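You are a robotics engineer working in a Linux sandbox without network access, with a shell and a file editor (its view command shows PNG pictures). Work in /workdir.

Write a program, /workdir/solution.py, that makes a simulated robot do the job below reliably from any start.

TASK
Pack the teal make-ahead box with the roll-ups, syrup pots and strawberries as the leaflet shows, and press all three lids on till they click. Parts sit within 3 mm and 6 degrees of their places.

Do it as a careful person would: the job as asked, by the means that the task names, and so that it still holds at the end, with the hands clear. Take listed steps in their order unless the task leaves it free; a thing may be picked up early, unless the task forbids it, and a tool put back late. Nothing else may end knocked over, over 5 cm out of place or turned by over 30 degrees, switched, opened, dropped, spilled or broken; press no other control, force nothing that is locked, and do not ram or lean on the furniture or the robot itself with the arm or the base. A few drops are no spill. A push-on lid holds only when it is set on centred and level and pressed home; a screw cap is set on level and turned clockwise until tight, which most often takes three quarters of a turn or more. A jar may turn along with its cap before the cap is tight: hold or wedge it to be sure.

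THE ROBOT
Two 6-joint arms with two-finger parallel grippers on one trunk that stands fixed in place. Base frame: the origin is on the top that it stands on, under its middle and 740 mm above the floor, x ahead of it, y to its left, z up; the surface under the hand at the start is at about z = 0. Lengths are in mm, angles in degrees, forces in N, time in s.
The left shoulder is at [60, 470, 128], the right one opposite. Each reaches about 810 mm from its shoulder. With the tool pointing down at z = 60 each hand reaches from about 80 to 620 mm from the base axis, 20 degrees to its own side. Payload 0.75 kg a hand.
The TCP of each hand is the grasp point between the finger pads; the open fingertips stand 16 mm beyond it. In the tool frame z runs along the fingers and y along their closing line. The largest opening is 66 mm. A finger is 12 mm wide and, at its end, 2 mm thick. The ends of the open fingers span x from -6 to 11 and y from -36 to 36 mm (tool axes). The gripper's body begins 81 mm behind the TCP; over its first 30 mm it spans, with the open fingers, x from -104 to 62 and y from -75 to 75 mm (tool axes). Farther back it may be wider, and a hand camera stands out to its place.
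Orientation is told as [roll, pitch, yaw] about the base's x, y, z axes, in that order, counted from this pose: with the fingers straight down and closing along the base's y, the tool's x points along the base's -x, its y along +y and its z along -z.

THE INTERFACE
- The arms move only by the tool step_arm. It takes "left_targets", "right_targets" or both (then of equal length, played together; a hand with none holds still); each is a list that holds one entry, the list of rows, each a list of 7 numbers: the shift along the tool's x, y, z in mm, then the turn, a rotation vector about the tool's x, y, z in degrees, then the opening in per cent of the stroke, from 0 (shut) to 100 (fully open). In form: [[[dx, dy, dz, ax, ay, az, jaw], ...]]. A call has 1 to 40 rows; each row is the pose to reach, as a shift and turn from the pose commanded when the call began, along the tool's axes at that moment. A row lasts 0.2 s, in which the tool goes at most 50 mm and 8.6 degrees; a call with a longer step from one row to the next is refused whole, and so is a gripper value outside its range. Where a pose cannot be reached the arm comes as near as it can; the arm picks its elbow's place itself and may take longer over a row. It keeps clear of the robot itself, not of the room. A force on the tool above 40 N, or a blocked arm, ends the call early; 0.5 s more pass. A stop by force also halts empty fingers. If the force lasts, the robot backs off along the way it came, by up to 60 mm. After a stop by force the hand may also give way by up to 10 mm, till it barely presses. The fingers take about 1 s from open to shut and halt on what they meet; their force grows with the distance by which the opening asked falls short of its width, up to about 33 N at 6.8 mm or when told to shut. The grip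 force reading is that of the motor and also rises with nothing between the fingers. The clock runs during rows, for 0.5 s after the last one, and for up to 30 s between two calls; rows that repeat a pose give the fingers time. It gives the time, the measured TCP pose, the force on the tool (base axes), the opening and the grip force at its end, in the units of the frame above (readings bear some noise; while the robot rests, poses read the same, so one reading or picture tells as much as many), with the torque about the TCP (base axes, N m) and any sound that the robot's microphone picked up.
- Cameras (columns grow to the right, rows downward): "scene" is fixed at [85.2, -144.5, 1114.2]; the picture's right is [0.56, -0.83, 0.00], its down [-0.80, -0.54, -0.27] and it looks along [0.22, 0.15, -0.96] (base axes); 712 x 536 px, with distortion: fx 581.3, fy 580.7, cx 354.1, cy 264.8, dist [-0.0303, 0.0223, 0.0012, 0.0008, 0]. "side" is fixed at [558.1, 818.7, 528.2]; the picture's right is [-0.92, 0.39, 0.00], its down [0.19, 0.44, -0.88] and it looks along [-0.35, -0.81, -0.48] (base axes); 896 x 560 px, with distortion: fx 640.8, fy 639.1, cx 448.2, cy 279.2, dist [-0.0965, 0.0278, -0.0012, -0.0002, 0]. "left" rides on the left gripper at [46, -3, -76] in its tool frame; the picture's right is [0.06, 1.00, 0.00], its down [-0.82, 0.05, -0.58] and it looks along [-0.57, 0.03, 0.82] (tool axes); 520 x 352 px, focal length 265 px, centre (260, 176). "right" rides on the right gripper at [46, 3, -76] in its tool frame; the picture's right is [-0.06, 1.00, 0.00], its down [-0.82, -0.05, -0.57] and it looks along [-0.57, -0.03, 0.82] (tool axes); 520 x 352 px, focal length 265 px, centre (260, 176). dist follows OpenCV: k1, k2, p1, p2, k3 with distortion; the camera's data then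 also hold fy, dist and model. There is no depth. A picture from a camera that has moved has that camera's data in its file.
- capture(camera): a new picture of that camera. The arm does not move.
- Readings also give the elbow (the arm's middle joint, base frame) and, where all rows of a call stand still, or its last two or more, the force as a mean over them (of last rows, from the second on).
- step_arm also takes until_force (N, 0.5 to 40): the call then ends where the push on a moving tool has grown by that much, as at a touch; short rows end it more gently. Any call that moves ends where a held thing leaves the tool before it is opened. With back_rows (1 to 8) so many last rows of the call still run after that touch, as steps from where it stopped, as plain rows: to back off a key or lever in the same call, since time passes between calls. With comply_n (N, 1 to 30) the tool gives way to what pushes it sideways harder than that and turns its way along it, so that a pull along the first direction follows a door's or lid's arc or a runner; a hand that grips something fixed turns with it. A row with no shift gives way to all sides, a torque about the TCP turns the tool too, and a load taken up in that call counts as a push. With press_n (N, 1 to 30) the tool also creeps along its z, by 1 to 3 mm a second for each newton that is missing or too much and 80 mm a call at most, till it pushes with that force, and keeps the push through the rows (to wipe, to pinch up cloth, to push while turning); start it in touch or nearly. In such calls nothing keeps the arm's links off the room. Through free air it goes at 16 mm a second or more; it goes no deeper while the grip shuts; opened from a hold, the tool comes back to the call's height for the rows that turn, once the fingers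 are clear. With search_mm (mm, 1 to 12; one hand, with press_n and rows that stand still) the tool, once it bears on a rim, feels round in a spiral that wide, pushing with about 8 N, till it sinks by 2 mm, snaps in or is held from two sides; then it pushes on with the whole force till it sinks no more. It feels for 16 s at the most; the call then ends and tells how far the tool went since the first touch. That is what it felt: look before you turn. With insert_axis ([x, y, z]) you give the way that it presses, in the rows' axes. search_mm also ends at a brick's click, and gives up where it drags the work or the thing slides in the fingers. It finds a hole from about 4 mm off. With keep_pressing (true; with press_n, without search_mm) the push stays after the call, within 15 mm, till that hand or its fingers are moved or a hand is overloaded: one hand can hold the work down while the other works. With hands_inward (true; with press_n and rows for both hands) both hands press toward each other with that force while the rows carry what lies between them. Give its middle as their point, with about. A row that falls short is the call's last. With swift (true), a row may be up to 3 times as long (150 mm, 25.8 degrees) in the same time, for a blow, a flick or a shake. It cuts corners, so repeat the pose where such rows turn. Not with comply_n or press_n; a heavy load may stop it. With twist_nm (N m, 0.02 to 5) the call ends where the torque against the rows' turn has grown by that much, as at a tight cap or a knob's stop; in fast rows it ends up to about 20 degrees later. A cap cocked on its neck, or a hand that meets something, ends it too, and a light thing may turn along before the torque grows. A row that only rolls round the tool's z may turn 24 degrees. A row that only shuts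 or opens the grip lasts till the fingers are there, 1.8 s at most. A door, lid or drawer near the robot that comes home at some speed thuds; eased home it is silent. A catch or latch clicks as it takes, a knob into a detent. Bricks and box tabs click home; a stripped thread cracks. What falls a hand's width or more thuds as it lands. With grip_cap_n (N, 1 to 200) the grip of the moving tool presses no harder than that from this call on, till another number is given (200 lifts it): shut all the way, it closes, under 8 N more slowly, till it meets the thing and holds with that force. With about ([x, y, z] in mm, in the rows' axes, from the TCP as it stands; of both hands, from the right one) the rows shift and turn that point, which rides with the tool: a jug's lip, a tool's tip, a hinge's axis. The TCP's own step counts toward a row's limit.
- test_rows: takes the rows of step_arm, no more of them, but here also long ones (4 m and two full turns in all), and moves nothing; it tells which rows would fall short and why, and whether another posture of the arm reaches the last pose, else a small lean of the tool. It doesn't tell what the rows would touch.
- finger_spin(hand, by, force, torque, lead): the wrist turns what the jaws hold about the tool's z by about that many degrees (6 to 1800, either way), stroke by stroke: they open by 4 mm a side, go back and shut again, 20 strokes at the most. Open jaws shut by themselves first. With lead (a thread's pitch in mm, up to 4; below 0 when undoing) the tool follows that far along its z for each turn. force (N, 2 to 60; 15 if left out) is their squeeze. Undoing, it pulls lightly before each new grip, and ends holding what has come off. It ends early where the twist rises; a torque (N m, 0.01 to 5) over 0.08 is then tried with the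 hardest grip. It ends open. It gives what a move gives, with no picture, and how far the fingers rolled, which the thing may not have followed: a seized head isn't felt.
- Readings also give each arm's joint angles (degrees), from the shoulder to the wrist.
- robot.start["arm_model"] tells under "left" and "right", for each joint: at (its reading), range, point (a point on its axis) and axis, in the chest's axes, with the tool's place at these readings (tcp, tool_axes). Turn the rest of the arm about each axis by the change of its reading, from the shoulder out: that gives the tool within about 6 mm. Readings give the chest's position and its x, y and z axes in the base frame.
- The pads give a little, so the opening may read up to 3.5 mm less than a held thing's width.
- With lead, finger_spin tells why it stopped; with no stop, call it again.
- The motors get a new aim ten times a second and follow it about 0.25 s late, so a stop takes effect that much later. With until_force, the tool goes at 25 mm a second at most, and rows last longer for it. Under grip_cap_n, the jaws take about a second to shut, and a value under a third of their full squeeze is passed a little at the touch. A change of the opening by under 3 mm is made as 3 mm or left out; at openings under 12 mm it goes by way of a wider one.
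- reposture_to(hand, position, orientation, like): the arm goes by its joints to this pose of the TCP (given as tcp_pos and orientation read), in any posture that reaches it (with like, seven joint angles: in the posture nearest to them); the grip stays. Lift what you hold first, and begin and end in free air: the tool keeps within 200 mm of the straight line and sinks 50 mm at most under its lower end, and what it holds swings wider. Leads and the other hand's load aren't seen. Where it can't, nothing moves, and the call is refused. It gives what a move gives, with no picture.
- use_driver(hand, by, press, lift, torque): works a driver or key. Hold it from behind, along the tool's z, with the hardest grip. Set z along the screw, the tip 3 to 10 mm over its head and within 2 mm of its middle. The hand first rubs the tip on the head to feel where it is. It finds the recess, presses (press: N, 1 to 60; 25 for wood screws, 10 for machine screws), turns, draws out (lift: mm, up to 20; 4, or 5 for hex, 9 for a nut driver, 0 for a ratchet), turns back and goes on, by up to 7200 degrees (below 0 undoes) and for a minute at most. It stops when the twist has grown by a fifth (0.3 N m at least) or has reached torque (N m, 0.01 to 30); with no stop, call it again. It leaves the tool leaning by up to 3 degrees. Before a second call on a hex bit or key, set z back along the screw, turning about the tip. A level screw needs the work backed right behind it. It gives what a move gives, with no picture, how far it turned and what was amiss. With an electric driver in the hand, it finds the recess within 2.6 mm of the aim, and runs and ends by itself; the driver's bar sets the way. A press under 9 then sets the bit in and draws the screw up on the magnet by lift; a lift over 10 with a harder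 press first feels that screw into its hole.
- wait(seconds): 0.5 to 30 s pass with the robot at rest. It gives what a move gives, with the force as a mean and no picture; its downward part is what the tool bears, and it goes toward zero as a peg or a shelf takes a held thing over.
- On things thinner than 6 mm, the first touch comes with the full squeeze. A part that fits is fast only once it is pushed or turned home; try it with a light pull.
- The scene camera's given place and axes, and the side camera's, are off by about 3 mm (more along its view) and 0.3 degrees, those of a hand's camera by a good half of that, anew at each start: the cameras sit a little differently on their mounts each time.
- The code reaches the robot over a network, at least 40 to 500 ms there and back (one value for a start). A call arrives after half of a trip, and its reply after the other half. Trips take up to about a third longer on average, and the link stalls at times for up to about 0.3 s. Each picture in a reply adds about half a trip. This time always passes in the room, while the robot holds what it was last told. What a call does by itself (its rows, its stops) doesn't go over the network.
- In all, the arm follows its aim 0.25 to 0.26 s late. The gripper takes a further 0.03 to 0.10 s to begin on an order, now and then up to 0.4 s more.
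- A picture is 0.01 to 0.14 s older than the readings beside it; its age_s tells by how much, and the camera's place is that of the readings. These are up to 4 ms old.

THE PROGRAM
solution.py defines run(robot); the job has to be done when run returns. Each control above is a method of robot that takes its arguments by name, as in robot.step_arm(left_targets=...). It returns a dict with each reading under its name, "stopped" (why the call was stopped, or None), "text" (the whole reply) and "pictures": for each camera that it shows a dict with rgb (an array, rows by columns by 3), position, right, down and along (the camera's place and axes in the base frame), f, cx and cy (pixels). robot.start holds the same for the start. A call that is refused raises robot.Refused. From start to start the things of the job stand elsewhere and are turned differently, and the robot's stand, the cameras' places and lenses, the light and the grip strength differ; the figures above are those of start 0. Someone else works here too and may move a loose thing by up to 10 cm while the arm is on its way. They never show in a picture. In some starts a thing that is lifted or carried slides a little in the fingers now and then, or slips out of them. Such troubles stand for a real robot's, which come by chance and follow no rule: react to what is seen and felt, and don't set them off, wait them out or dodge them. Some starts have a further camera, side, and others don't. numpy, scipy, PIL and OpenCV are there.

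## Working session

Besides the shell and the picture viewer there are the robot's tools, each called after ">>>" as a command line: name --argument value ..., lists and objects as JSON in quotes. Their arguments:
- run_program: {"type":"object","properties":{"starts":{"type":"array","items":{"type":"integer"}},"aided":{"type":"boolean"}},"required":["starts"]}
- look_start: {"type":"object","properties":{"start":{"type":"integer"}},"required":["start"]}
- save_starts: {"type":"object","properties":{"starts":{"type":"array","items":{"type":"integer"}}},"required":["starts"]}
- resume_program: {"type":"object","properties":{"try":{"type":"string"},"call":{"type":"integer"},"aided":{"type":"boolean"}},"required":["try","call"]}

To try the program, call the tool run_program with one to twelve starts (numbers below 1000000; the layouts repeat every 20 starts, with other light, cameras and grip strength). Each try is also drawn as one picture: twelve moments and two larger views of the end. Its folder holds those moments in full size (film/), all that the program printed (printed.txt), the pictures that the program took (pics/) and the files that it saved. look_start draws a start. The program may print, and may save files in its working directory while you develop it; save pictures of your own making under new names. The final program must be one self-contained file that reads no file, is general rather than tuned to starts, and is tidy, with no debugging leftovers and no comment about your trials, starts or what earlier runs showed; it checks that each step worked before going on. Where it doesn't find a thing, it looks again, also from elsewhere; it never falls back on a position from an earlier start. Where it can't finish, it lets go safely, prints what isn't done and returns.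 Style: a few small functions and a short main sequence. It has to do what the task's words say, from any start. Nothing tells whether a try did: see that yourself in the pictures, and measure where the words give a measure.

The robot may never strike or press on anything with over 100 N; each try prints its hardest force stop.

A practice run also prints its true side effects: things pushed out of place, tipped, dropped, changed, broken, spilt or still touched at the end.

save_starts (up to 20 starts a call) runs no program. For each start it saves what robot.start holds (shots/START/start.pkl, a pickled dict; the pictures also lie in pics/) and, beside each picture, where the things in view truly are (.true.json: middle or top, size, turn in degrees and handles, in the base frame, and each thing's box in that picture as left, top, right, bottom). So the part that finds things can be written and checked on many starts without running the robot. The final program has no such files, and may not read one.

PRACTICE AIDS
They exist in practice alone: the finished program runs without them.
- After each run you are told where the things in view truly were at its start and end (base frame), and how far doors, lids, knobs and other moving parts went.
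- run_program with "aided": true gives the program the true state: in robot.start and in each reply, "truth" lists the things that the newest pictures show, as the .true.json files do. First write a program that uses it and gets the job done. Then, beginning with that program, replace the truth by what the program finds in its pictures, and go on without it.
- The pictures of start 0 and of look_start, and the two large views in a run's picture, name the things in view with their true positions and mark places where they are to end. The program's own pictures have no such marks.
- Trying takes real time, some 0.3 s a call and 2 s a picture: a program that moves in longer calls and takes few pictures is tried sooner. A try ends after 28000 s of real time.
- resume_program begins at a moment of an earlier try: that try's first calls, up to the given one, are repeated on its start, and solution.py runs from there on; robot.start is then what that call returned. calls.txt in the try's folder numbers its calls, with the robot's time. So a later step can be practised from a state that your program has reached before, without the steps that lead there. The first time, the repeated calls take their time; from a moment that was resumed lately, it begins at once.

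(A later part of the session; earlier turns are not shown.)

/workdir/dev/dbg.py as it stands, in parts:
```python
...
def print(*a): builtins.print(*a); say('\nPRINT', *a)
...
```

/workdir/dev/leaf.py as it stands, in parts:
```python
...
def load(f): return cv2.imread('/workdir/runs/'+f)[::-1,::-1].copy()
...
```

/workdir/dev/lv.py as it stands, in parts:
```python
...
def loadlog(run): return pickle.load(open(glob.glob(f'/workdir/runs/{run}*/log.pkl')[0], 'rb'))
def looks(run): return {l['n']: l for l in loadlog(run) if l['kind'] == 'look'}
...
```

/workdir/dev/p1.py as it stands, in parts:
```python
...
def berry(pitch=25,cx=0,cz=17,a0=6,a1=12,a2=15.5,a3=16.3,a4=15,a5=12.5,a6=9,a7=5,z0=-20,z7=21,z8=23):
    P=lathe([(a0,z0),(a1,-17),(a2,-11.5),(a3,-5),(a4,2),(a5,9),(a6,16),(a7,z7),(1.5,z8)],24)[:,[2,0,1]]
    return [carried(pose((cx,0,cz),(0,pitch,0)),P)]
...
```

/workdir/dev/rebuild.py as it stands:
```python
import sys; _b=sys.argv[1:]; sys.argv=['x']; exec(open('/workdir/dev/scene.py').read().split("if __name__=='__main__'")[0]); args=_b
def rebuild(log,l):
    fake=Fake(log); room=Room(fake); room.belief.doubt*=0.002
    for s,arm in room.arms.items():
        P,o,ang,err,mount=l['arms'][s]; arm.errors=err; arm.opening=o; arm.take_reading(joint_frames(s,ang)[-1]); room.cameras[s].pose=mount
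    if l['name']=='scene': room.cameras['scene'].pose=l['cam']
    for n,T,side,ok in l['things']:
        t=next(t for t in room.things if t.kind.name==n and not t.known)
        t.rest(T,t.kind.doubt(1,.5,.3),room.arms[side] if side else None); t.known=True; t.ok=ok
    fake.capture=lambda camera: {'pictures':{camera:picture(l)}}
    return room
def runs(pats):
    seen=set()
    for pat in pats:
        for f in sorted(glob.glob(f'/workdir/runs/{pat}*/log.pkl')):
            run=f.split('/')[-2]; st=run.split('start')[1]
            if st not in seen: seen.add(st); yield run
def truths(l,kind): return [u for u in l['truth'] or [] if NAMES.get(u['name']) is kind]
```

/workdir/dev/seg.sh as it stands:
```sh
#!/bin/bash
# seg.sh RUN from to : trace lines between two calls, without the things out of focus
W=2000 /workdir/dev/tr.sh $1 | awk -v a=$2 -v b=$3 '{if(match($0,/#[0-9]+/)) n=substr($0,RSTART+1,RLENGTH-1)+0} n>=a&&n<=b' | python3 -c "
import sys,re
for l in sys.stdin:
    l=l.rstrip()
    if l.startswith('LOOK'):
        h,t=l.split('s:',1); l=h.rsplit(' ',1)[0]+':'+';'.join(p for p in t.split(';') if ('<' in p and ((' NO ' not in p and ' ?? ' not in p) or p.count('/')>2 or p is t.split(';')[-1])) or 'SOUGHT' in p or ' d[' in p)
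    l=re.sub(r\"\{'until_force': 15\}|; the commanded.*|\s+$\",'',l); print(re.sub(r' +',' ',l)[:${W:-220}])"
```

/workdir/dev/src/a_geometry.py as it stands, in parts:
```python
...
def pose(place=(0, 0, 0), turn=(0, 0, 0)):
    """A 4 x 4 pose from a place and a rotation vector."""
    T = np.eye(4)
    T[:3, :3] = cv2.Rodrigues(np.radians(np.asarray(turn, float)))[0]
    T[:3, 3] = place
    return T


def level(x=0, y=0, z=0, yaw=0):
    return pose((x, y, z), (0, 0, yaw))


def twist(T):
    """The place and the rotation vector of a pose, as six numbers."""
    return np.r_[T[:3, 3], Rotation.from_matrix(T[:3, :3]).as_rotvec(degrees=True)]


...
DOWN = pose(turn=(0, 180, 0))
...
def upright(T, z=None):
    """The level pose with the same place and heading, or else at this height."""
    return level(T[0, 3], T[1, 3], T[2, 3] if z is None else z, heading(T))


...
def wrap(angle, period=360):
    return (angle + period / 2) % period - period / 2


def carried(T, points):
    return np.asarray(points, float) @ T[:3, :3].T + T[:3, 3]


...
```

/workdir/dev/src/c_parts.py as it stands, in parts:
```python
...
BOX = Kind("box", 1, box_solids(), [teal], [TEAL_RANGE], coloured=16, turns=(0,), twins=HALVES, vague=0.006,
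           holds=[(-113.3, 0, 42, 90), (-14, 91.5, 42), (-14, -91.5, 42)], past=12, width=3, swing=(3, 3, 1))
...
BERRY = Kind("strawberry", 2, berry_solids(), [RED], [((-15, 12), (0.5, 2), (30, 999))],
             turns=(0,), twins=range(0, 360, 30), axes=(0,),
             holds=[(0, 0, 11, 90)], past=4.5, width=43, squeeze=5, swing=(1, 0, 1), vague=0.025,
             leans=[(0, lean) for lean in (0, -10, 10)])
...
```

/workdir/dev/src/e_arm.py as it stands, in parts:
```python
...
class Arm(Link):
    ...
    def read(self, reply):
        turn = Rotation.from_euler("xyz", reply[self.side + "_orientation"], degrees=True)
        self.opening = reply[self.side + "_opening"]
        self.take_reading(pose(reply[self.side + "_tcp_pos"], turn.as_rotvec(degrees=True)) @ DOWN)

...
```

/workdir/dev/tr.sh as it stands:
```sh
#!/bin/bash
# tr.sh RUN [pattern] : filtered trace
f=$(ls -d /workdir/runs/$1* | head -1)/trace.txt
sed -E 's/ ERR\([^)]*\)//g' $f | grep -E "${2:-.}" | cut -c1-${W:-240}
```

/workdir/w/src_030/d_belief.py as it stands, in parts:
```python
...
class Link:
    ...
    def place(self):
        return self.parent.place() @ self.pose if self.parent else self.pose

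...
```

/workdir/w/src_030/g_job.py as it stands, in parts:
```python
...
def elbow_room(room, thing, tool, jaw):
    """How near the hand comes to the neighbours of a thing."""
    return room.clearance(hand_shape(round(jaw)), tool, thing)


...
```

```bash
cd /workdir && cat > dev/berry.py <<'EOF'
"""true berry poses in the box round each release"""
exec(open('/workdir/dev/rebuild.py').read())
np.set_printoptions(precision=1,suppress=True,linewidth=200)
for pat in args:
  for f in sorted(glob.glob(f'/workdir/runs/{pat}*/log.pkl')):
    run=f.split('/')[-2]; log=loadlog(run); L=[l for l in log if l['kind']=='look' and l['name']!='scene']
    def tr(l,near):
        b=truths(l,BOX)
        if not b: return
        B=inv(level(*b[0]['centre'][:2],0,b[0]['yaw'])); u=truths(l,BERRY)
        if not u: return
        u=min(u,key=lambda u:norm(carried(B,u['centre'])[:2]-near)); p=carried(B,u['centre'])
        if norm(p[:2]-near)>20: return
        return '(%.0f %.0f z%.0f y%.0f t%d)'%(p[0]-36.6,p[1]-np.sign(p[1])*47,p[2]-20.3,wrap(u['yaw']-b[0]['yaw']-90),u['tilt'])
    for i,l in enumerate(L[:-4]):
        for t in l['things']:
            if t[2] and t[0]=='strawberry' and not any(s[0]==t[0] and s[2] for s in L[i+1]['things']):
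                Bb=[t[1] for t in l['things'] if t[0]=='box']
                if not Bb: continue
                rel=inv(Bb[0])@t[1]; near=rel[:2,3]
                if norm(abs(near)-(37,47))>10: continue
                last=[x for x in (tr(m,near) for m in L[i+1:]) if x]
                if last: print(run,l['n'],t[2][0],'bel z%.1f'%(rel[2,3]-4),'lean',twist(level(yaw=-90)@rel)[3:5],'held',tr(l,near),'free',last[0],'end',last[-1] if last[-1]!=last[0] else '')
EOF
export OMP_NUM_THREADS=1 OPENBLAS_NUM_THREADS=1; python3 dev/berry.py 026 027 028 029 030
```

```text
026_start14 226 l bel z2.9 lean [-0.1  0.4] held (0 0 z3 y0 t0) free (0 -1 z-0 y1 t0) end (0 -1 z-0 y0 t0)
026_start14 244 l bel z4.6 lean [-0.1  0.3] held (1 -1 z3 y-20 t39) free (1 -1 z-0 y-18 t39) end 
026_start19 189 l bel z3.2 lean [-0.   0.6] held (-0 1 z3 y-1 t1) free (-0 -0 z-0 y-1 t0) end 
026_start19 202 l bel z4.1 lean [0.2 0.6] held (-1 2 z4 y0 t1) free (-1 1 z-0 y0 t0) end 
026_start21 199 l bel z4.4 lean [-0.2 -0.1] held (1 1 z4 y-1 t0) free (1 0 z-0 y-1 t0) end (1 0 z-0 y0 t0)
026_start21 212 l bel z3.9 lean [0.4 0.1] held (1 2 z3 y0 t0) free (1 1 z-0 y0 t0) end 
026_start5 199 l bel z2.7 lean [0.  0.1] held (-0 1 z2 y0 t0) free (-0 1 z-0 y0 t0) end (-1 2 z-0 y1 t0)
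026_start5 212 l bel z3.3 lean [0.3 0. ] held (-1 1 z3 y1 t2) free (-1 2 z-0 y2 t0) end (-1 2 z-0 y3 t0)
027_start16 195 l bel z2.6 lean [0.3 0.1] held (-1 0 z2 y-1 t0) free (0 -1 z-0 y-2 t0) end 
027_start16 208 l bel z3.2 lean [0.2 0.4] held (-1 0 z3 y-1 t0) free (-0 0 z-0 y-1 t0) end 
027_start27 176 l bel z4.2 lean [ 0.1 -0.2] held (-1 1 z4 y0 t2) free (2 -1 z-0 y-1 t0) end (1 -1 z-0 y0 t0)
027_start27 189 l bel z2.6 lean [-0.1 -0.1] held (-1 0 z2 y0 t1) free (-0 0 z-0 y0 t0) end 
027_start29 174 l bel z4.3 lean [0.1 0.6] held (-0 1 z4 y-1 t3) free (1 -1 z-0 y-2 t0) end (1 -1 z-0 y-1 t0)
027_start29 187 l bel z3.8 lean [0.3 0.8] held (-2 0 z3 y-1 t1) free (-1 1 z-0 y0 t0) end 
027_start32 182 l bel z1.2 lean [ 0.1 -0.2] held (-1 -1 z1 y0 t0) free (0 -1 z-0 y-1 t0) end (-1 0 z-0 y-1 t0)
027_start32 195 l bel z2.9 lean [0.2 0. ] held (-1 1 z2 y0 t0) free (-1 1 z-0 y1 t0) end 
027_start34 180 l bel z3.3 lean [0.4 0.3] held (1 0 z3 y1 t0) free (1 -1 z-0 y1 t0) end 
027_start34 198 l bel z3.9 lean [-0.1  0. ] held (-1 -2 z4 y12 t28) free (-1 -1 z-0 y17 t29) end 
027_start42 178 l bel z2.8 lean [0.  0.3] held (-1 0 z2 y0 t0) free (0 -1 z-0 y0 t0) end (0 -1 z-0 y-1 t0)
027_start42 191 l bel z3.7 lean [0.1 0.3] held (0 1 z3 y0 t0) free (1 1 z-0 y-1 t0) end 
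027_start47 182 l bel z3.1 lean [ 0.2 -0.1] held (0 1 z3 y0 t0) free (1 0 z-0 y-1 t0) end (0 -1 z-0 y0 t0)
027_start47 195 l bel z2.6 lean [0.  0.2] held (1 1 z2 y0 t1) free (1 1 z-0 y0 t0) end 
028_start38 185 l bel z2.8 lean [0.1 0.1] held (-1 0 z3 y-1 t0) free (0 0 z-0 y-1 t0) end (1 -0 z-0 y-1 t0)
028_start38 198 l bel z3.0 lean [ 0.1 -0. ] held (0 2 z2 y0 t1) free (-0 1 z-0 y-2 t0) end 
028_start41 302 l bel z2.7 lean [0.5 0.2] held (-1 -0 z2 y0 t0) free (-0 -1 z-0 y0 t0) end (-0 -0 z-0 y0 t0)
028_start41 318 l bel z2.7 lean [ 0.2 -0.1] held (0 -1 z1 y9 t17) free (1 -1 z-0 y9 t18) end (-1 -1 z-0 y-1 t18)
028_start41 324 r bel z0.9 lean [0.4 0. ] held (-1 -1 z-0 y-1 t18) free (-1 -1 z-0 y-1 t18) end 
028_start44 182 l bel z2.9 lean [-0.   0.1] held (-1 1 z2 y-1 t0) free (-1 -1 z-0 y-2 t0) end (0 -1 z-0 y-2 t0)
028_start44 195 l bel z3.5 lean [-0.   0.3] held (-3 0 z3 y0 t1) free (-1 1 z-0 y0 t0) end 
028_start45 181 l bel z3.8 lean [0.3 0.2] held (0 1 z3 y2 t1) free (1 0 z-0 y2 t0) end (2 0 z-0 y1 t0)
028_start45 194 l bel z4.4 lean [0.3 0.2] held (0 2 z4 y1 t1) free (2 1 z-0 y1 t0) end 
028_start46 221 l bel z3.9 lean [-0.1 -0.3] held (-1 -1 z4 y-1 t1) free (-2 -1 z-0 y-1 t0) end (-2 0 z-0 y0 t0)
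028_start46 234 l bel z0.9 lean [ 0.3 -0.1] held (-2 1 z1 y0 t0) free (-0 1 z-0 y1 t0) end 
028_start48 207 l bel z2.2 lean [ 0.2 -0.2] held (-1 -1 z1 y0 t1) free (0 1 z-0 y0 t0) end (1 1 z-0 y0 t0)
028_start48 220 l bel z0.9 lean [ 0.4 -0.2] held (-1 1 z-0 y0 t1) free (-1 2 z-0 y0 t0) end 
028_start50 209 l bel z3.8 lean [0.4 0.3] held (-1 0 z3 y1 t0) free (-1 -1 z-0 y1 t0) end (0 -1 z-0 y1 t0)
028_start50 222 l bel z3.4 lean [0.5 0.3] held (-1 1 z3 y0 t1) free (1 0 z-0 y0 t0) end 
028_start51 213 l bel z3.3 lean [0.4 0.4] held (-1 -1 z3 y0 t0) free (0 0 z-0 y1 t0) end (0 -1 z-0 y1 t0)
028_start51 226 l bel z2.8 lean [0.1 0.2] held (-1 1 z2 y0 t0) free (0 1 z-0 y1 t0) end 
028_start53 194 l bel z2.3 lean [0.2 0.9] held (-1 -1 z2 y0 t1) free (-1 0 z-0 y0 t0) end (-1 -1 z-0 y0 t0)
028_start53 207 l bel z3.9 lean [-0.3  0.7] held (1 0 z3 y0 t1) free (1 1 z-0 y0 t0) end 
029_start41 222 l bel z2.5 lean [0.6 0.3] held (-1 1 z2 y1 t0) free (1 -1 z-0 y1 t0) end 
029_start41 238 l bel z2.1 lean [0.4 0.4] held (1 0 z2 y0 t0) free (1 1 z-0 y0 t0) end 
029_start46 186 l bel z2.9 lean [ 0.2 -0.1] held (-1 -1 z3 y0 t0) free (-1 -1 z-0 y-1 t0) end (-1 0 z-0 y-1 t0)
029_start46 199 l bel z1.8 lean [-0.1  0.1] held (-1 1 z2 y0 t1) free (-0 1 z-0 y0 t0) end 
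029_start50 195 l bel z4.3 lean [0.4 0.3] held (-1 0 z3 y0 t0) free (1 -1 z-0 y0 t0) end 
029_start50 212 l bel z1.3 lean [-0.1  0.1] held (-2 1 z1 y0 t2) free (0 2 z-0 y1 t0) end 
029_start52 180 l bel z3.8 lean [-0.  -0.1] held (-1 -1 z4 y-1 t0) free (-1 -1 z-0 y-1 t0) end (0 0 z-0 y-1 t0)
029_start52 193 l bel z2.7 lean [ 0.  -0.2] held (-4 1 z2 y0 t0) free (0 2 z-0 y1 t0) end 
029_start53 193 l bel z2.7 lean [-0.   0.8] held (-1 -1 z3 y-1 t0) free (-1 -1 z-0 y-1 t0) end 
029_start53 206 l bel z4.5 lean [-0.2  0.9] held (0 -1 z4 y-1 t1) free (-1 0 z-0 y0 t0) end 
029_start54 192 l bel z2.5 lean [-0.   0.2] held (0 -2 z2 y-2 t0) free (0 -1 z-0 y-2 t0) end 
029_start54 205 l bel z4.0 lean [0.1 0.2] held (-0 0 z4 y-1 t0) free (-0 1 z-0 y0 t0) end (-0 0 z-0 y0 t0)
029_start55 207 l bel z2.7 lean [ 0.3 -0.3] held (-1 0 z2 y1 t1) free (-1 0 z-0 y0 t0) end (-1 -1 z-0 y0 t0)
029_start55 220 l bel z1.0 lean [ 0.2 -0.2] held (1 1 z-0 y1 t0) free (2 1 z-0 y1 t0) end 
029_start56 180 l bel z2.9 lean [-0.1 -0. ] held (-2 -1 z2 y0 t1) free (-1 0 z-0 y0 t0) end (-1 -1 z-0 y-1 t0)
029_start56 193 l bel z3.3 lean [0.  0.2] held (-1 1 z3 y1 t1) free (-1 0 z-0 y1 t0) end 
029_start57 195 l bel z3.9 lean [ 0.  -0.1] held (1 1 z3 y-1 t0) free (2 -1 z-0 y0 t0) end (1 0 z-0 y0 t0)
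029_start57 208 l bel z3.1 lean [0.3 0.1] held (1 0 z2 y0 t0) free (2 1 z-0 y1 t0) end 
030_start43 184 l bel z0.8 lean [0.3 0.2] held (-1 0 z-0 y0 t0) free (0 0 z-0 y1 t0) end (0 1 z-0 y2 t0)
030_start43 197 l bel z2.3 lean [0.2 0.3] held (-2 1 z1 y0 t0) free (0 2 z-0 y0 t0) end 
030_start59 194 l bel z3.2 lean [0.  0.2] held (3 1 z3 y0 t1) free (3 1 z-0 y0 t0) end (-2 -0 z-0 y-1 t0)
030_start59 200 r bel z1.5 lean [-0.1  0.9] held (-3 1 z1 y-1 t1) free (-3 -0 z-0 y-1 t0) end (-2 -0 z-0 y-1 t0)
030_start59 213 l bel z4.9 lean [0.1 0.7] held (1 1 z4 y1 t1) free (0 1 z-0 y2 t0) end (1 1 z-0 y2 t0)
030_start60 198 l bel z4.1 lean [0.  0.2] held (1 0 z4 y1 t1) free (1 0 z-0 y1 t0) end (2 -0 z-0 y1 t0)
030_start60 207 l bel z78.3 lean [-0.   0.5] held (3 -1 z78 y0 t0) free (-9 -7 z-0 y-8 t44) end (-8 -7 z-0 y-7 t40)
030_start62 194 l bel z2.9 lean [0.3 0.4] held (0 0 z2 y-1 t0) free (0 0 z-0 y-1 t0) end 
030_start62 207 l bel z3.9 lean [0.5 0.3] held (-1 1 z3 y-1 t0) free (-1 1 z-0 y-1 t0) end 
030_start63 210 l bel z3.8 lean [0.1 0.1] held (-1 0 z3 y0 t0) free (-1 -1 z-0 y0 t0) end (-1 0 z-0 y2 t0)
030_start63 223 l bel z2.7 lean [0.4 0.3] held (-4 0 z2 y0 t1) free (0 2 z-0 y0 t0) end 
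030_start64 181 l bel z4.8 lean [-0.3  0. ] held (-1 -0 z2 y0 t1) free (1 -0 z-0 y1 t0) end (0 -1 z-0 y1 t0)
030_start64 194 l bel z3.2 lean [-0.  -0.1] held (0 2 z2 y-1 t1) free (0 1 z-0 y-1 t0) end 
030_start65 192 l bel z3.7 lean [0.1 0. ] held (0 0 z3 y-1 t3) free (-7 -4 z-0 y4 t29) end (3 -4 z-0 y-4 t18)
030_start65 198 r bel z0.2 lean [-0.1 -0.1] held (-1 -2 z-0 y-2 t29) free (-1 -2 z-0 y-2 t29) end (3 -4 z-0 y-4 t18)
030_start65 211 l bel z3.5 lean [-0.1  0.3] held (-1 1 z3 y0 t1) free (1 0 z-0 y0 t0) end 
```

```bash
cd /workdir && for r in 026_start14 027_start34 028_start41; do echo == $r; grep -n -A14 "left the tool" runs/$r/trace.txt | grep -B3 -A8 -i "SOUGHT straw" | cut -c1-200 | head -24; done; grep -c "left the tool" runs/0{26,27,28,29,30}*/printed.txt | grep -v ":0"
```

```text
== 026_start14
731-  #590 t=1005 l (251.2 293.9 102.4 | 22.3 tilt 0.6) o10.1 F[0.4, 0.0, 1.0] g0.0   
732-  #591 t=1007 l (251.4 293.1 168.0 | 22.1 tilt 1.4) o10.1 F[-0.4, 0.6, -1.3] g0.1   
733-  #592 t=1010 l (293.6 390.3 217.4 | 68.1 tilt 7.2) o65.5 F[-0.4, -0.9, -1.9] g0.1    miss [-1.9 -1.4 -0.3]
734-LOOK 234 #593 left 1.0s: rack ?? <0.35/0.38/0>; roll-up ?? <0.45/0.45/0>; strawberry d[ 1.2 -0.2  0.   0.  -0.  -2.3] ERR(1.9 -1.3 1.5|18.8); SOUGHT strawberry (252.9 360.7 5.8 | -128.2 tilt 0.0)
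735--- approach strawberry left
736-  #594 t=1016 l (229.8 380.9 137.4 | 142.0 tilt 0.0) o65.5 F[1.6, -1.8, 0.3] g0.0    miss [ 2.1  0.4 -2.3]
737-LOOK 235 #595 left 0.2s: box NO <0.35/0.35/0>; strawberry <0.95/0.95/2 0.94/0.94/0> ERR(1.5 -1.0 1.4|18.8)
738-  #596 t=1017 l (254.9 359.0 94.4 | 141.8 tilt 0.0) o65.5 F[0.0, 0.3, 0.7] g0.1    miss [ 0.  -0.1 -1.6]
739-LOOK 236 #597 left 0.1s: strawberry <0.94/0.94/0 0.94/0.94/0> ERR(1.4 -1.0 1.4|19.0)
740-CHECK strawberry False offset [336.67   1.74 129.18] tries 1 rel [ 107.2  319.1    1.7   -0.    -0.  -129.2] TRUE in box (-284.0 58.0 4.3 | -58.0 tilt 0.0) 39
741--- grasp strawberry left
--
== 027_start34
== 028_start41
runs/026_start14/printed.txt:2
runs/026_start16/printed.txt:1
runs/026_start5/printed.txt:1
runs/029_start55/printed.txt:1
runs/030_start60/printed.txt:2
runs/030_start65/printed.txt:2
```

```bash
cd /workdir && W=200 dev/tr.sh 030_start65 'strawberry' | head -5; grep -n "LOOK 19[0-9] " runs/030_start65/trace.txt | cut -c1-160; W=200 dev/seg.sh 030_start65 488 505
```

```text
LOOK 1 #5 scene 21.7s: SOUGHT tray (366.7 -314.9 0.0 | 90.1 tilt 0.0); SOUGHT tray (366.3 295.4 0.0 | 90.1 tilt 0.0); SOUGHT box (294.3 -12.7 0.0 | -4.9 tilt 0.0); SOUGHT box lid (416.5 -314.0 4.3 | 9
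LOOK 6 #15 left 0.9s: box lid d[-4.4 -1.9 -0.  -0.  -0.   1.7]; rack d[ 1.6  1.8  0.  -0.   0.1  0.5]; roll-up d[-0.2  2.9  1.2  0.   0.   0.3]; roll-up d[-0.2  4.2  1.2 -0.   0.   0.2]; roll-up d[-0.
LOOK 12 #30 left 0.5s: box <0.98/0.92/2 0.98/0.92/0>; roll-up ?? <0.43/0.46/0>; strawberry d[ 1.4 -0.2 -0.2  0.   0.   1. ]; strawberry d[ 0.7 -0.3 -0.2  0.  -0.   3.3]
LOOK 13 #32 left 0.4s: box <0.98/0.93/1 0.97/0.94/0>; strawberry
LOOK 14 #35 left 0.3s: box <0.98/0.95/0 0.97/0.94/0>; strawberry
615:LOOK 190 #489 right 0.8s: box <0.95/0.84/0 0.95/0.84/0> ERR(-4.3 1.0 -0.3|-0.3); pot lid ERR(-4.8 1.1 1.5|0.0); pot lid ERR(-4.5 0.6 0.8|0.0); long divider 
618:LOOK 191 #492 left 0.6s: box <1.00/0.82/1 1.00/0.82/0> ERR(-4.5 1.2 -0.3|-0.2); rack ERR(-4.5 1.3 0.2|0.5); pot lid ERR(-4.6 0.8 0.8|0.0); long divider ERR(
619:LOOK 192 #493 right 0.7s: box <0.95/0.84/0 0.96/0.85/0> ERR(-4.5 1.1 -0.3|-0.2); pot lid ERR(-4.9 1.0 1.4|0.0); pot lid ERR(-4.5 0.8 0.8|0.0); long divider 
626:LOOK 193 #498 right 1.0s: box <0.86/0.84/1 0.86/0.84/1> ERR(-4.4 0.8 -0.3|-0.3); rack ERR(-4.3 1.0 0.2|0.5); roll-up ERR(-3.8 0.7 -0.0|0.5); roll-up ERR(-4.
628:LOOK 194 #500 right 0.9s: box <0.79/0.82/2 0.79/0.82/1> ERR(-4.4 0.5 -0.3|-0.3); rack ERR(-4.3 0.7 0.2|0.4); roll-up ERR(-3.8 0.5 -0.0|0.5); roll-up ERR(-4.
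629:LOOK 195 #501 left 1.0s: box <0.83/0.80/4 0.81/0.80/1> ERR(-4.5 0.5 -0.3|-0.3); rack ERR(-4.4 0.7 0.2|0.4); roll-up ERR(-3.8 0.5 -0.0|0.5); roll-up ERR(-4.2
635:LOOK 196 #504 right 0.6s: box ERR(-4.5 0.4 -0.3|-0.3); rack ERR(-4.3 0.6 0.2|0.4); roll-up ERR(-3.8 0.4 -0.0|0.5); roll-up ERR(-4.2 0.8 0.1|0.2); roll-up ER
639:LOOK 197 #508 right 0.6s: box <1.00/0.78/0 1.00/0.91/0> ERR(-4.4 0.4 -0.3|-0.3); rack ERR(-4.3 0.5 0.2|0.4); roll-up ERR(-4.2 0.8 0.1|0.2); roll-up ERR(-4.3
640:LOOK 198 #509 left 0.8s: box <0.82/0.80/2 0.82/0.80/0> ERR(-4.4 0.3 -0.3|-0.3); rack ERR(-4.3 0.5 0.2|0.4); roll-up ERR(-3.8 0.3 -0.1|0.5); roll-up ERR(-4.2
646:LOOK 199 #513 right 0.9s: box <0.89/0.86/1 0.89/0.86/1> ERR(-4.4 0.5 -0.3|-0.2); rack ERR(-4.4 0.6 0.2|-0.5); roll-up ERR(-3.9 0.4 -0.0|-0.4); roll-up ERR(-
LOOK 189 #488 left: box <0.77/0.74/0 0.90/0.82/0>; strawberry <0.92/0.92/0 0.91/0.91/0>
LOOK 190 #489 right: box <0.95/0.84/0 0.95/0.84/0>; strawberry <0.91/0.91/0 0.93/0.93/0>
 #490 t=839 l (237.3 -30.6 35.5 | 90.9 tilt 0.3) o40.5 F[1.5, -5.8, -1.1] g4.0 miss [ 0.6 0.5 -1. ] OFF [ 0.9 10. 0.1]
 #491 t=841 l (236.3 -31.6 29.3 | 90.9 tilt 0.3) o40.5 F[0.1, -0.8, 0.3] g3.2 miss [-0.5 -0.5 0.8]
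LOOK 191 #492 left: box <1.00/0.82/1 1.00/0.82/0>; strawberry <0.89/0.89/1 0.89/0.89/0>
LOOK 192 #493 right: box <0.95/0.84/0 0.96/0.85/0>; strawberry <0.81/0.81/0 0.79/0.79/0> OFF [0.8 3.6 0.4]
-- let_go strawberry box left
 #494 t=844 l (235.2 -31.5 28.5 | 90.7 tilt 0.5) o44.3 F[-1.2, 2.3, 4.1] g0.2
 #495 t=847 l (234.6 -32.2 97.1 | 90.6 tilt 0.4) o47.5 F[-0.2, 0.0, -2.3] g0.1 miss [-0. -0.5 1.1]
-- approach strawberry right
 #496 t=850 l (310.8 165.3 211.6 | 69.7 tilt 32.2) o65.9 F[2.5, -2.7, 0.8] g0.1 miss [ 0.2 -0.9 0.6]
 #497 t=853 r (233.7 -61.5 136.5 | -91.0 tilt 0.4) o65.9 F[-1.8, -3.1, -0.9] g0.0 miss [-0.9 -1.1 -1.4]
LOOK 193 #498 right: box <0.86/0.84/1 0.86/0.84/1>; strawberry <0.51/0.51/7 0.88/0.88/2> d[-1. 5.7 0.1 -0. -0.1 8.3]
 #499 t=855 r (234.4 -20.2 96.3 | -82.7 tilt 0.2) o65.9 F[-0.3, -2.9, -0.2] g0.2 miss [ 0.5 -0.1 0.3]
LOOK 194 #500 right: box <0.79/0.82/2 0.79/0.82/1>; strawberry <0.81/0.81/1 0.87/0.87/0>
LOOK 195 #501 left: box <0.83/0.80/4 0.81/0.80/1>
CHECK strawberry False offset [5.54 0.33 6.64] tries 1 rel [-2.4 5. 0.2 -0.1 -0.3 6.6] TRUE in box (30.0 43.0 4.3 | 94.0 tilt 0.0) 29
-- shift strawberry right
-- grasp strawberry right
 #502 t=860 r (235.1 -18.4 95.9 | -82.4 tilt 0.4) o51.0 F[-0.6, -0.1, 0.6] g0.0
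 #503 t=862 r (232.6 -21.6 56.5 | -83.7 tilt 0.3) o51.0 F[0.4, 1.0, 1.3] g0.2 miss [-1.1 -1.1 -1.6]
LOOK 196 #504 right: strawberry <0.71/0.71/0 0.70/0.70/0>
 #505 t=865 r (233.2 -20.7 32.6 | -84.2 tilt 0.1) o50.5 F[-2.2, -2.4, 8.7] g0.0 miss [-0.4 -0.1 2.8]
```

```bash
cd /workdir && cat > dev/btilt.py <<'EOF'
exec(open('/workdir/dev/rebuild.py').read())
for pat in args:
  for f in sorted(glob.glob(f'/workdir/runs/{pat}*/log.pkl')):
    run=f.split('/')[-2]; last={}
    for l in looks(run).values():
        u=truths(l,BERRY)
        held=[t[2] for t in l['things'] if t[0]=='strawberry' and t[2]]
        for b in u:
            if b['tilt']>5:
                k=round(b['tilt']/6)
                if k not in last: print(run,l['n'],b['centre'],b['yaw'],b['tilt'],'held' if held else '')
                last[k]=1
EOF
python3 dev/btilt.py 026 027 028 029 030; python3 - <<'EOF'
import json,glob
for f in sorted(glob.glob('/workdir/shots/*/pics/000_scene.true.json'),key=lambda f:int(f.split('/')[3])):
    t=[ (x['centre'],x['yaw'],x['tilt']) for x in json.load(open(f))['things'] if 'berry' in x['name']]
    if any(x[2] for x in t): print(f.split('/')[3],t)
EOF
```

```text
026_start14 234 [251.0, 362.0, 20.0] -147.0 39 
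026_start16 196 [301.0, 140.0, 39.0] -64.0 59 
027_start34 186 [246.0, 289.0, 21.0] -99.0 29 
028_start41 54 [286.0, 395.0, 21.0] -117.0 18 
030_start60 208 [133.0, -22.0, 20.0] -8.0 44 
030_start65 193 [237.0, -22.0, 20.0] 4.0 29 
030_start65 212 [239.0, -28.0, 20.0] -3.0 18 
```

```bash
cd /workdir && for r in runs/0{27,28,29,30}*; do grep -A2 -- "-- let_go strawberry" $r/trace.txt | grep -v -- "^--" | awk -v r=${r#runs/} '{printf "%s ", (NR%2? r" z="$6" "$10" "$11$12$13 : "-> "$10"\n")}'; done | awk '{print}' | sort -t= -k2 -n | cut -c1-100 | head -80
```

```text
 
 029_start55 z=24.8 0.6) o41.6F[-0.5,-0.1, -> 0.7)
 030_start64 z=25.4 0.1) o41.5F[0.0,1.6, -> 0.4)
 027_start27 z=25.8 0.2) o41.5F[-1.3,1.0, -> 0.1)
 027_start32 z=25.9 0.8) o42.4F[-0.3,0.0, -> 1.1)
 027_start27 z=26.2 0.2) o41.3F[0.6,4.1, -> 0.4)
 029_start53 z=26.3 0.7) o43.0F[1.1,-2.2, -> 0.8)
 029_start54 z=26.4 0.5) o42.2F[0.6,1.9, -> 0.5)
 029_start55 z=26.6 0.8) o41.7F[1.2,-1.5, -> 1.2)
 030_start65 z=26.6 0.4) o42.4F[-0.4,4.4, -> 0.7)
 028_start38 z=26.7 0.4) o41.2F[-0.2,1.0, -> 0.3)
 028_start53 z=26.7 0.9) o43.0F[-0.8,1.5, -> 0.9)
 028_start50 z=26.9 0.2) o41.9F[0.7,1.3, -> 0.3)
 029_start57 z=26.9 0.4) o42.7F[0.8,1.8, -> 0.4)
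 030_start62 z=26.9 0.5) o43.5F[0.1,0.1, -> 0.4)
 028_start44 z=27.2 0.2) o42.2F[-1.3,4.0, -> 0.6)
 029_start41 z=27.2 0.4) o43.0F[-0.6,2.3, -> 0.4)
 030_start62 z=27.2 0.2) o43.2F[1.4,-1.9, -> 0.6)
 027_start42 z=27.3 0.4) o42.6F[-0.6,3.7, -> 0.4)
 028_start41 z=27.3 0.4) o43.6F[-1.4,1.0, -> 0.7)
027_start16 z=27.3 0.2) o43.1F[-1.7,2.9, -> 0.5)
 027_start29 z=27.4 0.6) o42.4F[1.4,-1.7, -> 0.8)
 027_start42 z=27.4 0.4) o42.9F[-0.8,2.0, -> 0.3)
 027_start47 z=27.4 0.6) o42.6F[1.9,-3.3, -> 0.4)
 028_start41 z=27.4 1.1) o43.4F[0.1,3.9, -> 1.3)
 028_start48 z=27.6 0.2) o41.6F[-0.3,1.7, -> 0.1)
 029_start56 z=27.6 0.4) o44.0F[-0.9,1.4, -> 0.5)
 030_start64 z=27.6 0.4) o43.5F[-1.7,3.3, -> 0.6)
 028_start53 z=27.7 0.2) o44.1F[0.9,1.7, -> 0.3)
 028_start51 z=27.8 0.1) o42.8F[0.7,2.7, -> 0.1)
 027_start34 z=27.9 0.4) o44.0F[-1.1,1.9, -> 0.3)
 028_start48 z=27.9 0.4) o43.5F[-2.0,1.9, -> 0.5)
 027_start29 z=28.0 0.5) o42.1F[-0.8,0.8, -> 0.5)
 028_start44 z=28.0 0.8) o43.6F[0.0,0.5, -> 0.9)
 027_start16 z=28.1 0.3) o43.1F[1.8,-2.8, -> 0.3)
 027_start32 z=28.1 0.4) o43.4F[0.3,-0.6, -> 0.7)
 028_start38 z=28.1 0.3) o42.8F[-1.2,1.4, -> 0.5)
 028_start45 z=28.1 0.9) o43.5F[1.3,-3.6, -> 1.1)
 029_start57 z=28.3 0.6) o44.5F[-0.5,-1.6, -> 0.8)
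 028_start45 z=28.4 0.4) o44.2F[2.0,-4.7, -> 0.6)
 029_start52 z=28.4 0.5) o43.9F[-1.9,5.6, -> 0.5)
 030_start65 z=28.5 0.5) o44.3F[-1.2,2.3, -> 0.4)
 029_start46 z=28.6 0.5) o44.2F[1.6,-3.2, -> 0.3)
 029_start54 z=28.6 0.6) o43.5F[1.4,-3.5, -> 0.6)
 028_start50 z=28.7 0.4) o43.6F[-1.1,2.3, -> 0.5)
 029_start52 z=28.7 0.1) o43.6F[1.6,-3.8, -> 0.3)
 029_start56 z=28.8 0.2) o44.4F[1.3,0.1, -> 0.4)
 030_start63 z=28.8 0.4) o43.2F[-2.2,5.5, -> 0.4)
 027_start47 z=29.2 0.3) o46.5F[0.6,-0.8, -> 0.2)
 028_start46 z=29.3 0.7) o44.6F[-1.4,5.0, -> 0.4)
 029_start53 z=29.3 0.5) o48.8F[-0.2,-1.3, -> 0.5)
 030_start60 z=29.3 0.2) o47.2F[0.6,-1.0, -> 0.4)
 028_start51 z=29.4 0.3) o44.0F[-0.1,-1.7, -> 0.5)
 030_start63 z=29.4 0.6) o43.9F[2.1,-2.8, -> 0.5)
 030_start59 z=29.6 0.3) o47.3F[-0.4,-0.9, -> 0.3)
 029_start41 z=29.7 0.6) o48.6F[1.0,-3.7, -> 0.6)
 030_start59 z=29.9 0.6) o47.3F[-2.3,-1.4, -> 1.0)
 030_start43 z=30.2 0.8) o45.1F[-0.6,-1.4, -> 1.0)
 028_start46 z=30.3 0.6) o44.6F[1.5,-1.5, -> 0.8)
 029_start50 z=30.3 0.2) o47.5F[-0.9,-0.8, -> 0.4)
 030_start65 z=30.3 0.2) o47.5F[0.9,2.1, -> 0.3)
 029_start50 z=30.4 0.8) o47.1F[0.6,2.9, -> 0.9)
 028_start41 z=30.6 0.3) o47.1F[0.9,1.3, -> 0.5)
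 027_start34 z=30.7 1.4) o47.2F[-0.3,1.5, -> 1.3)
 030_start43 z=30.8 0.6) o47.2F[0.0,-3.7, -> 0.5)
 029_start46 z=30.9 0.5) o44.6F[1.6,-3.3, -> 0.5)
 030_start59 z=32.7 0.2) o46.9F[-1.3,-0.2, -> 0.3)
```

```bash
cd /workdir && cat dev/rebuild.py; cat > dev/breach.py <<'EOF'
exec(open('/workdir/dev/rebuild.py').read())
np.set_printoptions(precision=1,suppress=True,linewidth=200)
l=looks('030_start60')[212]; room=rebuild('030_start60',212) if 'rebuild' in globals() else None
EOF
```

```text
import sys; _b=sys.argv[1:]; sys.argv=['x']; exec(open('/workdir/dev/scene.py').read().split("if __name__=='__main__'")[0]); args=_b
def rebuild(log,l):
    fake=Fake(log); room=Room(fake); room.belief.doubt*=0.002
    for s,arm in room.arms.items():
        P,o,ang,err,mount=l['arms'][s]; arm.errors=err; arm.opening=o; arm.take_reading(joint_frames(s,ang)[-1]); room.cameras[s].pose=mount
    if l['name']=='scene': room.cameras['scene'].pose=l['cam']
    for n,T,side,ok in l['things']:
        t=next(t for t in room.things if t.kind.name==n and not t.known)
        t.rest(T,t.kind.doubt(1,.5,.3),room.arms[side] if side else None); t.known=True; t.ok=ok
    fake.capture=lambda camera: {'pictures':{camera:picture(l)}}
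    return room
def runs(pats):
    seen=set()
    for pat in pats:
        for f in sorted(glob.glob(f'/workdir/runs/{pat}*/log.pkl')):
            run=f.split('/')[-2]; st=run.split('start')[1]
            if st not in seen: seen.add(st); yield run
def truths(l,kind): return [u for u in l['truth'] or [] if NAMES.get(u['name']) is kind]
```

```bash
cd /workdir && cat > dev/breach.py <<'EOF'
exec(open('/workdir/dev/rebuild.py').read())
np.set_printoptions(precision=1,suppress=True,linewidth=200)
log=loadlog('030_start60'); l=[x for x in log if x['kind']=='look' and x['n']==212][0]; room=rebuild(log,l)
B=room.box.place(); berry=min([t for t in room.things if t.kind is BERRY],key=lambda t:(inv(B)@t.place())[1,3])
leans=(-30,-20,-10,0,10,20,30); print('leans',leans)
for name,P in (('as in 60',inv(B)@berry.place()),('seat',level(36.6,-47,4,90)),('by divider',level(28,-47,4,90)),('by end rib',level(42,-47,4,90)),('yaw 45',level(34,-47,4,45)),('yaw 135',level(34,-47,4,135)),('yaw 0',level(35,-47,4,0)),('yaw 0 side',level(35,-55,4,0)),('yaw 270',level(35,-47,4,270)),('yaw 70',level(36,-47,4,70))):
    berry.pose=B@P; print(name,twist(P))
    for z in (12.2,15.4):
      for tw,w in ((90,43),(70,43),(110,43),(0,33)):
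        print('  z',z,'yaw',tw,np.array([min(elbow_room(room,berry,upright(berry.place())@level(0,0,z,tw)@pose(turn=(0,lean,0))@DOWN@pose((-3,0,4.5-16)),w+m) for m in (4,)) for lean in leans]))
EOF
python3 dev/breach.py
```

```text
leans (-30, -20, -10, 0, 10, 20, 30)
as in 60 [ 29.  -54.9   4.4  -0.    0.2  69. ]
  z 12.2 yaw 90 [-9.3 -9.2 -9.3 -8.4 -7.7 -7.7 -9.3]
  z 12.2 yaw 70 [-9.3 -9.4 -9.  -7.9 -7.9 -7.7 -8.8]
  z 12.2 yaw 110 [-10.3  -9.6  -8.5  -7.6  -8.   -9.3 -10.8]
  z 12.2 yaw 0 [-10.   -9.2  -7.1  -7.9  -8.2  -8.6  -8.8]
  z 15.4 yaw 90 [-9.  -9.  -8.5 -7.2 -7.7 -7.8 -8.8]
  z 15.4 yaw 70 [-8.8 -8.8 -8.8 -7.2 -6.9 -6.6 -6.6]
  z 15.4 yaw 110 [-10.   -8.7  -7.3  -6.4  -7.   -8.1 -10.1]
  z 15.4 yaw 0 [-9.8 -7.3 -7.2 -7.2 -7.7 -8.  -8.4]
seat [ 36.6 -47.    4.    0.    0.   90. ]
  z 12.2 yaw 90 [-4.8 -2.7 -1.1 -0.5 -1.5 -8.8 -9. ]
  z 12.2 yaw 70 [-10.7  -8.7  -5.6  -4.2  -7.7  -9.  -10.1]
  z 12.2 yaw 110 [ -8.5  -5.   -1.8  -4.1  -7.6  -9.7 -10.6]
  z 12.2 yaw 0 [-9.  -7.5 -7.5 -7.5 -7.5 -7.5 -9.5]
  z 15.4 yaw 90 [-4.  -1.5  0.   1.  -0.3 -6.9 -8.8]
  z 15.4 yaw 70 [-9.9 -7.4 -4.6 -2.9 -7.8 -7.9 -8.6]
  z 15.4 yaw 110 [ -7.5  -4.1  -0.5  -2.9  -6.8  -8.3 -10.4]
  z 15.4 yaw 0 [-7.7 -7.5 -7.5 -7.4 -7.5 -7.5 -8.5]
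by divider [ 28. -47.   4.   0.   0.  90.]
  z 12.2 yaw 90 [-5.  -2.7 -1.1 -2.  -8.3 -8.9 -8.9]
  z 12.2 yaw 70 [-10.5  -8.5  -5.6  -7.7  -7.8  -8.   -9.2]
  z 12.2 yaw 110 [ -8.8  -4.9  -6.1  -7.9  -8.   -9.4 -10.4]
  z 12.2 yaw 0 [-6.6 -2.9 -2.9 -2.9 -2.9 -2.9 -5.5]
  z 15.4 yaw 90 [-3.9 -1.6  0.  -0.7 -7.  -8.2 -8.7]
  z 15.4 yaw 70 [-10.   -7.6  -4.9  -7.2  -7.6  -7.6  -8.4]
  z 15.4 yaw 110 [ -7.2  -3.8  -4.9  -6.8  -7.5  -8.5 -10.2]
  z 15.4 yaw 0 [-4.2 -3.  -3.  -3.  -3.  -3.  -3. ]
by end rib [ 42. -47.   4.   0.   0.  90.]
  z 12.2 yaw 90 [-4.9 -2.8 -1.  -0.5 -1.2 -5.  -9.8]
  z 12.2 yaw 70 [-10.5  -8.9  -5.6  -2.7  -5.5  -8.7  -9.8]
  z 12.2 yaw 110 [ -8.6  -5.2  -2.1  -3.2  -6.2  -9.8 -10.6]
  z 12.2 yaw 0 [-7.6 -7.  -5.7 -5.7 -5.7 -7.2 -8.4]
  z 15.4 yaw 90 [-4.  -1.6 -0.   1.  -0.3 -2.9 -8.7]
  z 15.4 yaw 70 [-9.9 -7.2 -4.3 -1.3 -4.1 -7.6 -9. ]
  z 15.4 yaw 110 [ -7.6  -4.3  -1.1  -2.   -4.9  -8.6 -10.3]
  z 15.4 yaw 0 [-6.8 -6.7 -5.3 -4.9 -5.5 -6.7 -7.2]
yaw 45 [ 34. -47.   4.   0.   0.  45.]
  z 12.2 yaw 90 [-10.   -9.6  -7.9  -8.   -8.   -8.   -9.3]
  z 12.2 yaw 70 [-10.4  -8.2  -7.9  -7.8  -7.8  -6.   -9.8]
  z 12.2 yaw 110 [-10.2  -9.4  -6.   -8.   -8.   -8.   -9.4]
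  z 12.2 yaw 0 [-10.6  -8.4  -8.2  -8.   -5.9  -6.6  -9.5]
  z 15.4 yaw 90 [-9.6 -7.6 -6.6 -7.  -6.9 -6.6 -8.9]
  z 15.4 yaw 70 [-10.1  -7.8  -7.6  -7.1  -6.8  -6.2  -9.4]
  z 15.4 yaw 110 [-10.   -7.6  -4.6  -6.8  -7.5  -7.7  -9.5]
  z 15.4 yaw 0 [-10.2  -7.2  -7.2  -7.   -5.9  -5.8  -8.6]
yaw 135 [ 34. -47.   4.   0.   0. 135.]
  z 12.2 yaw 90 [ -9.4  -6.5  -7.3  -7.9  -7.9  -9.9 -10. ]
  z 12.2 yaw 70 [ -9.7  -5.9  -3.2  -7.1  -8.3  -9.9 -10.4]
  z 12.2 yaw 110 [ -8.8  -8.5  -8.2  -7.7  -7.4  -9.1 -10.5]
  z 12.2 yaw 0 [-10.3  -7.7  -6.9  -7.5  -7.7  -7.6  -9.3]
  z 15.4 yaw 90 [-8.6 -5.3 -7.3 -7.3 -7.4 -8.8 -9.8]
  z 15.4 yaw 70 [ -8.1  -4.7  -1.9  -6.5  -7.2  -9.1 -10. ]
  z 15.4 yaw 110 [ -7.6  -7.6  -7.6  -7.4  -7.3  -7.  -10.1]
  z 15.4 yaw 0 [-9.7 -5.9 -5.7 -6.7 -7.3 -7.3 -9.3]
yaw 0 [ 35. -47.   4.   0.   0.   0.]
  z 12.2 yaw 90 [-6.9 -6.9 -6.  -5.7 -6.  -7.4 -7.4]
  z 12.2 yaw 70 [-9.8 -6.6 -7.7 -8.1 -8.3 -8.6 -9.5]
  z 12.2 yaw 110 [-10.7  -8.6  -7.9  -7.8  -7.4  -6.4  -8.8]
  z 12.2 yaw 0 [-9.7 -7.5 -0.1  4.   3.2  1.  -2.4]
  z 15.4 yaw 90 [-6.9 -6.5 -5.1 -5.1 -5.  -6.3 -6.7]
  z 15.4 yaw 70 [-9.6 -6.5 -7.1 -7.1 -7.5 -8.  -8.7]
  z 15.4 yaw 110 [-10.3  -7.8  -7.8  -7.5  -7.2  -6.5  -8.6]
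  z 15.4 yaw 0 [-8.9 -5.6  1.3  4.1  4.1  2.2 -1.2]
yaw 0 side [ 35. -55.   4.   0.   0.   0.]
  z 12.2 yaw 90 [-10.4  -6.6  -6.6  -6.2  -6.1  -6.2  -8.1]
  z 12.2 yaw 70 [-10.1  -9.6  -7.7  -7.7  -8.2  -8.8  -8.9]
  z 12.2 yaw 110 [-9.7 -9.4 -8.  -7.7 -7.8 -6.8 -7.2]
  z 12.2 yaw 0 [-8.8 -7.5 -3.8 -2.8 -4.  -5.8 -8. ]
  z 15.4 yaw 90 [-9.6 -5.7 -5.6 -5.5 -5.1 -5.4 -7.4]
  z 15.4 yaw 70 [-9.8 -8.8 -6.9 -7.2 -7.8 -8.1 -8.1]
  z 15.4 yaw 110 [-8.9 -8.5 -7.5 -7.2 -6.8 -5.8 -5.5]
  z 15.4 yaw 0 [-8.9 -5.6 -2.8 -1.8 -2.9 -4.6 -7.1]
yaw 270 [ 35. -47.   4.  -0.  -0. -90.]
  z 12.2 yaw 90 [-8.8 -7.5 -1.  -0.5 -1.3 -3.2 -5.9]
  z 12.2 yaw 70 [ -8.9  -8.4  -7.2  -3.7  -6.2  -9.6 -10.5]
  z 12.2 yaw 110 [-10.6  -8.6  -8.   -4.   -3.1  -6.3  -9.9]
  z 12.2 yaw 0 [ -9.5  -8.7  -7.3  -6.5  -7.5  -8.7 -10.6]
  z 15.4 yaw 90 [-8.9 -5.6  0.   1.  -0.3 -2.  -4.7]
  z 15.4 yaw 70 [ -8.5  -8.2  -7.3  -2.4  -5.2  -8.4 -10.3]
  z 15.4 yaw 110 [-9.9 -7.6 -6.8 -3.  -1.7 -4.7 -8.3]
  z 15.4 yaw 0 [-9.1 -7.3 -6.  -6.  -6.3 -7.8 -9.5]
yaw 70 [ 36. -47.   4.   0.   0.  70.]
  z 12.2 yaw 90 [-10.5  -8.9  -5.6  -4.7  -7.5  -8.8  -9.8]
  z 12.2 yaw 70 [-9.8 -9.6 -6.8 -7.3 -7.6 -7.8 -9.5]
  z 12.2 yaw 110 [-4.9 -2.8 -1.  -0.5 -2.  -8.8 -9. ]
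  z 12.2 yaw 0 [-10.7  -8.   -7.9  -8.   -7.7  -6.6  -9.7]
  z 15.4 yaw 90 [-9.9 -7.2 -4.3 -3.5 -7.6 -8.  -9. ]
  z 15.4 yaw 70 [-9.8 -7.7 -5.8 -6.7 -7.  -6.9 -8.7]
  z 15.4 yaw 110 [-4.  -1.6 -0.   1.  -0.3 -7.3 -8.8]
  z 15.4 yaw 0 [-9.7 -7.9 -7.8 -7.2 -7.1 -5.9 -7.7]
```

```bash
cd /workdir && for f in runs/0{2,3}*/trace.txt; do awk -v r=$f '/^-- (carry|grasp|shift|let_go|insert)/{last=$0} /^  #.*left the tool/{print r, last, $2,$3,$4,$5,$6,$7}' $f; done | sed 's/runs.//; s/.trace.txt//'; ls runs | grep -c "^0[23]"
```

```text
020_start11 -- let_go roll-up rack left t=451 l (484.3 241.6 32.2 |
020_start11 -- let_go roll-up rack left t=452 l (484.2 241.2 37.9 |
020_start13 -- let_go roll-up rack left t=316 l (370.6 220.1 32.3 |
020_start13 -- let_go roll-up rack left t=396 l (427.3 219.5 32.9 |
020_start13 -- let_go roll-up rack left t=411 l (429.1 223.0 32.8 |
020_start13 -- let_go pot lid syrup pot right t=774 l (249.3 182.5 27.2 |
020_start17 -- let_go roll-up rack left t=325 l (133.3 55.8 31.1 |
020_start17 -- let_go roll-up rack left t=370 l (371.0 224.8 32.4 |
020_start17 -- let_go roll-up rack left t=488 l (166.6 57.5 31.3 |
020_start17 -- let_go roll-up rack left t=515 l (485.7 225.3 30.0 |
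020_start17 -- let_go pot lid syrup pot right t=935 l (250.1 187.3 27.0 |
020_start2 -- let_go roll-up rack left t=420 l (365.3 333.9 32.6 |
020_start2 -- let_go roll-up rack left t=518 l (423.5 335.1 32.7 |
020_start2 -- let_go roll-up rack left t=544 l (424.9 338.2 31.6 |
020_start2 -- let_go pot lid syrup pot right t=948 l (246.5 295.7 27.3 |
020_start2 -- carry strawberry left t=974 l (253.7 263.1 91.5 |
020_start2 -- let_go strawberry box left t=1178 l (245.0 369.6 26.4 |
024_start13 -- carry rack left t=217 l (411.3 372.9 115.4 |
024_start13 -- let_go strawberry box left t=777 r (237.3 -28.4 51.5 |
024_start13 -- carry strawberry right t=818 r (236.1 -27.4 95.0 |
025_start14 -- carry rack left t=264 l (412.8 478.7 101.1 |
025_start9 -- grasp syrup pot left t=523 l (260.3 435.5 67.8 |
026_start14 -- carry strawberry left t=1003 l (250.9 294.3 102.5 |
026_start14 -- carry box lid right t=1090 r (411.1 -212.6 103.2 |
026_start16 -- carry strawberry left t=805 l (292.8 88.2 104.5 |
026_start5 -- carry rack left t=217 l (386.1 286.1 115.3 |
029_start55 -- grasp syrup pot left t=608 l (263.0 420.2 66.3 |
030_start60 -- carry syrup pot left t=734 l (274.4 408.5 68.9 |
030_start60 -- carry strawberry left t=1074 l (151.8 -36.4 52.9 |
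030_start65 -- carry syrup pot left t=547 l (257.9 334.4 118.5 |
030_start65 -- carry box lid right t=961 r (413.5 -314.7 112.5 |
72
```

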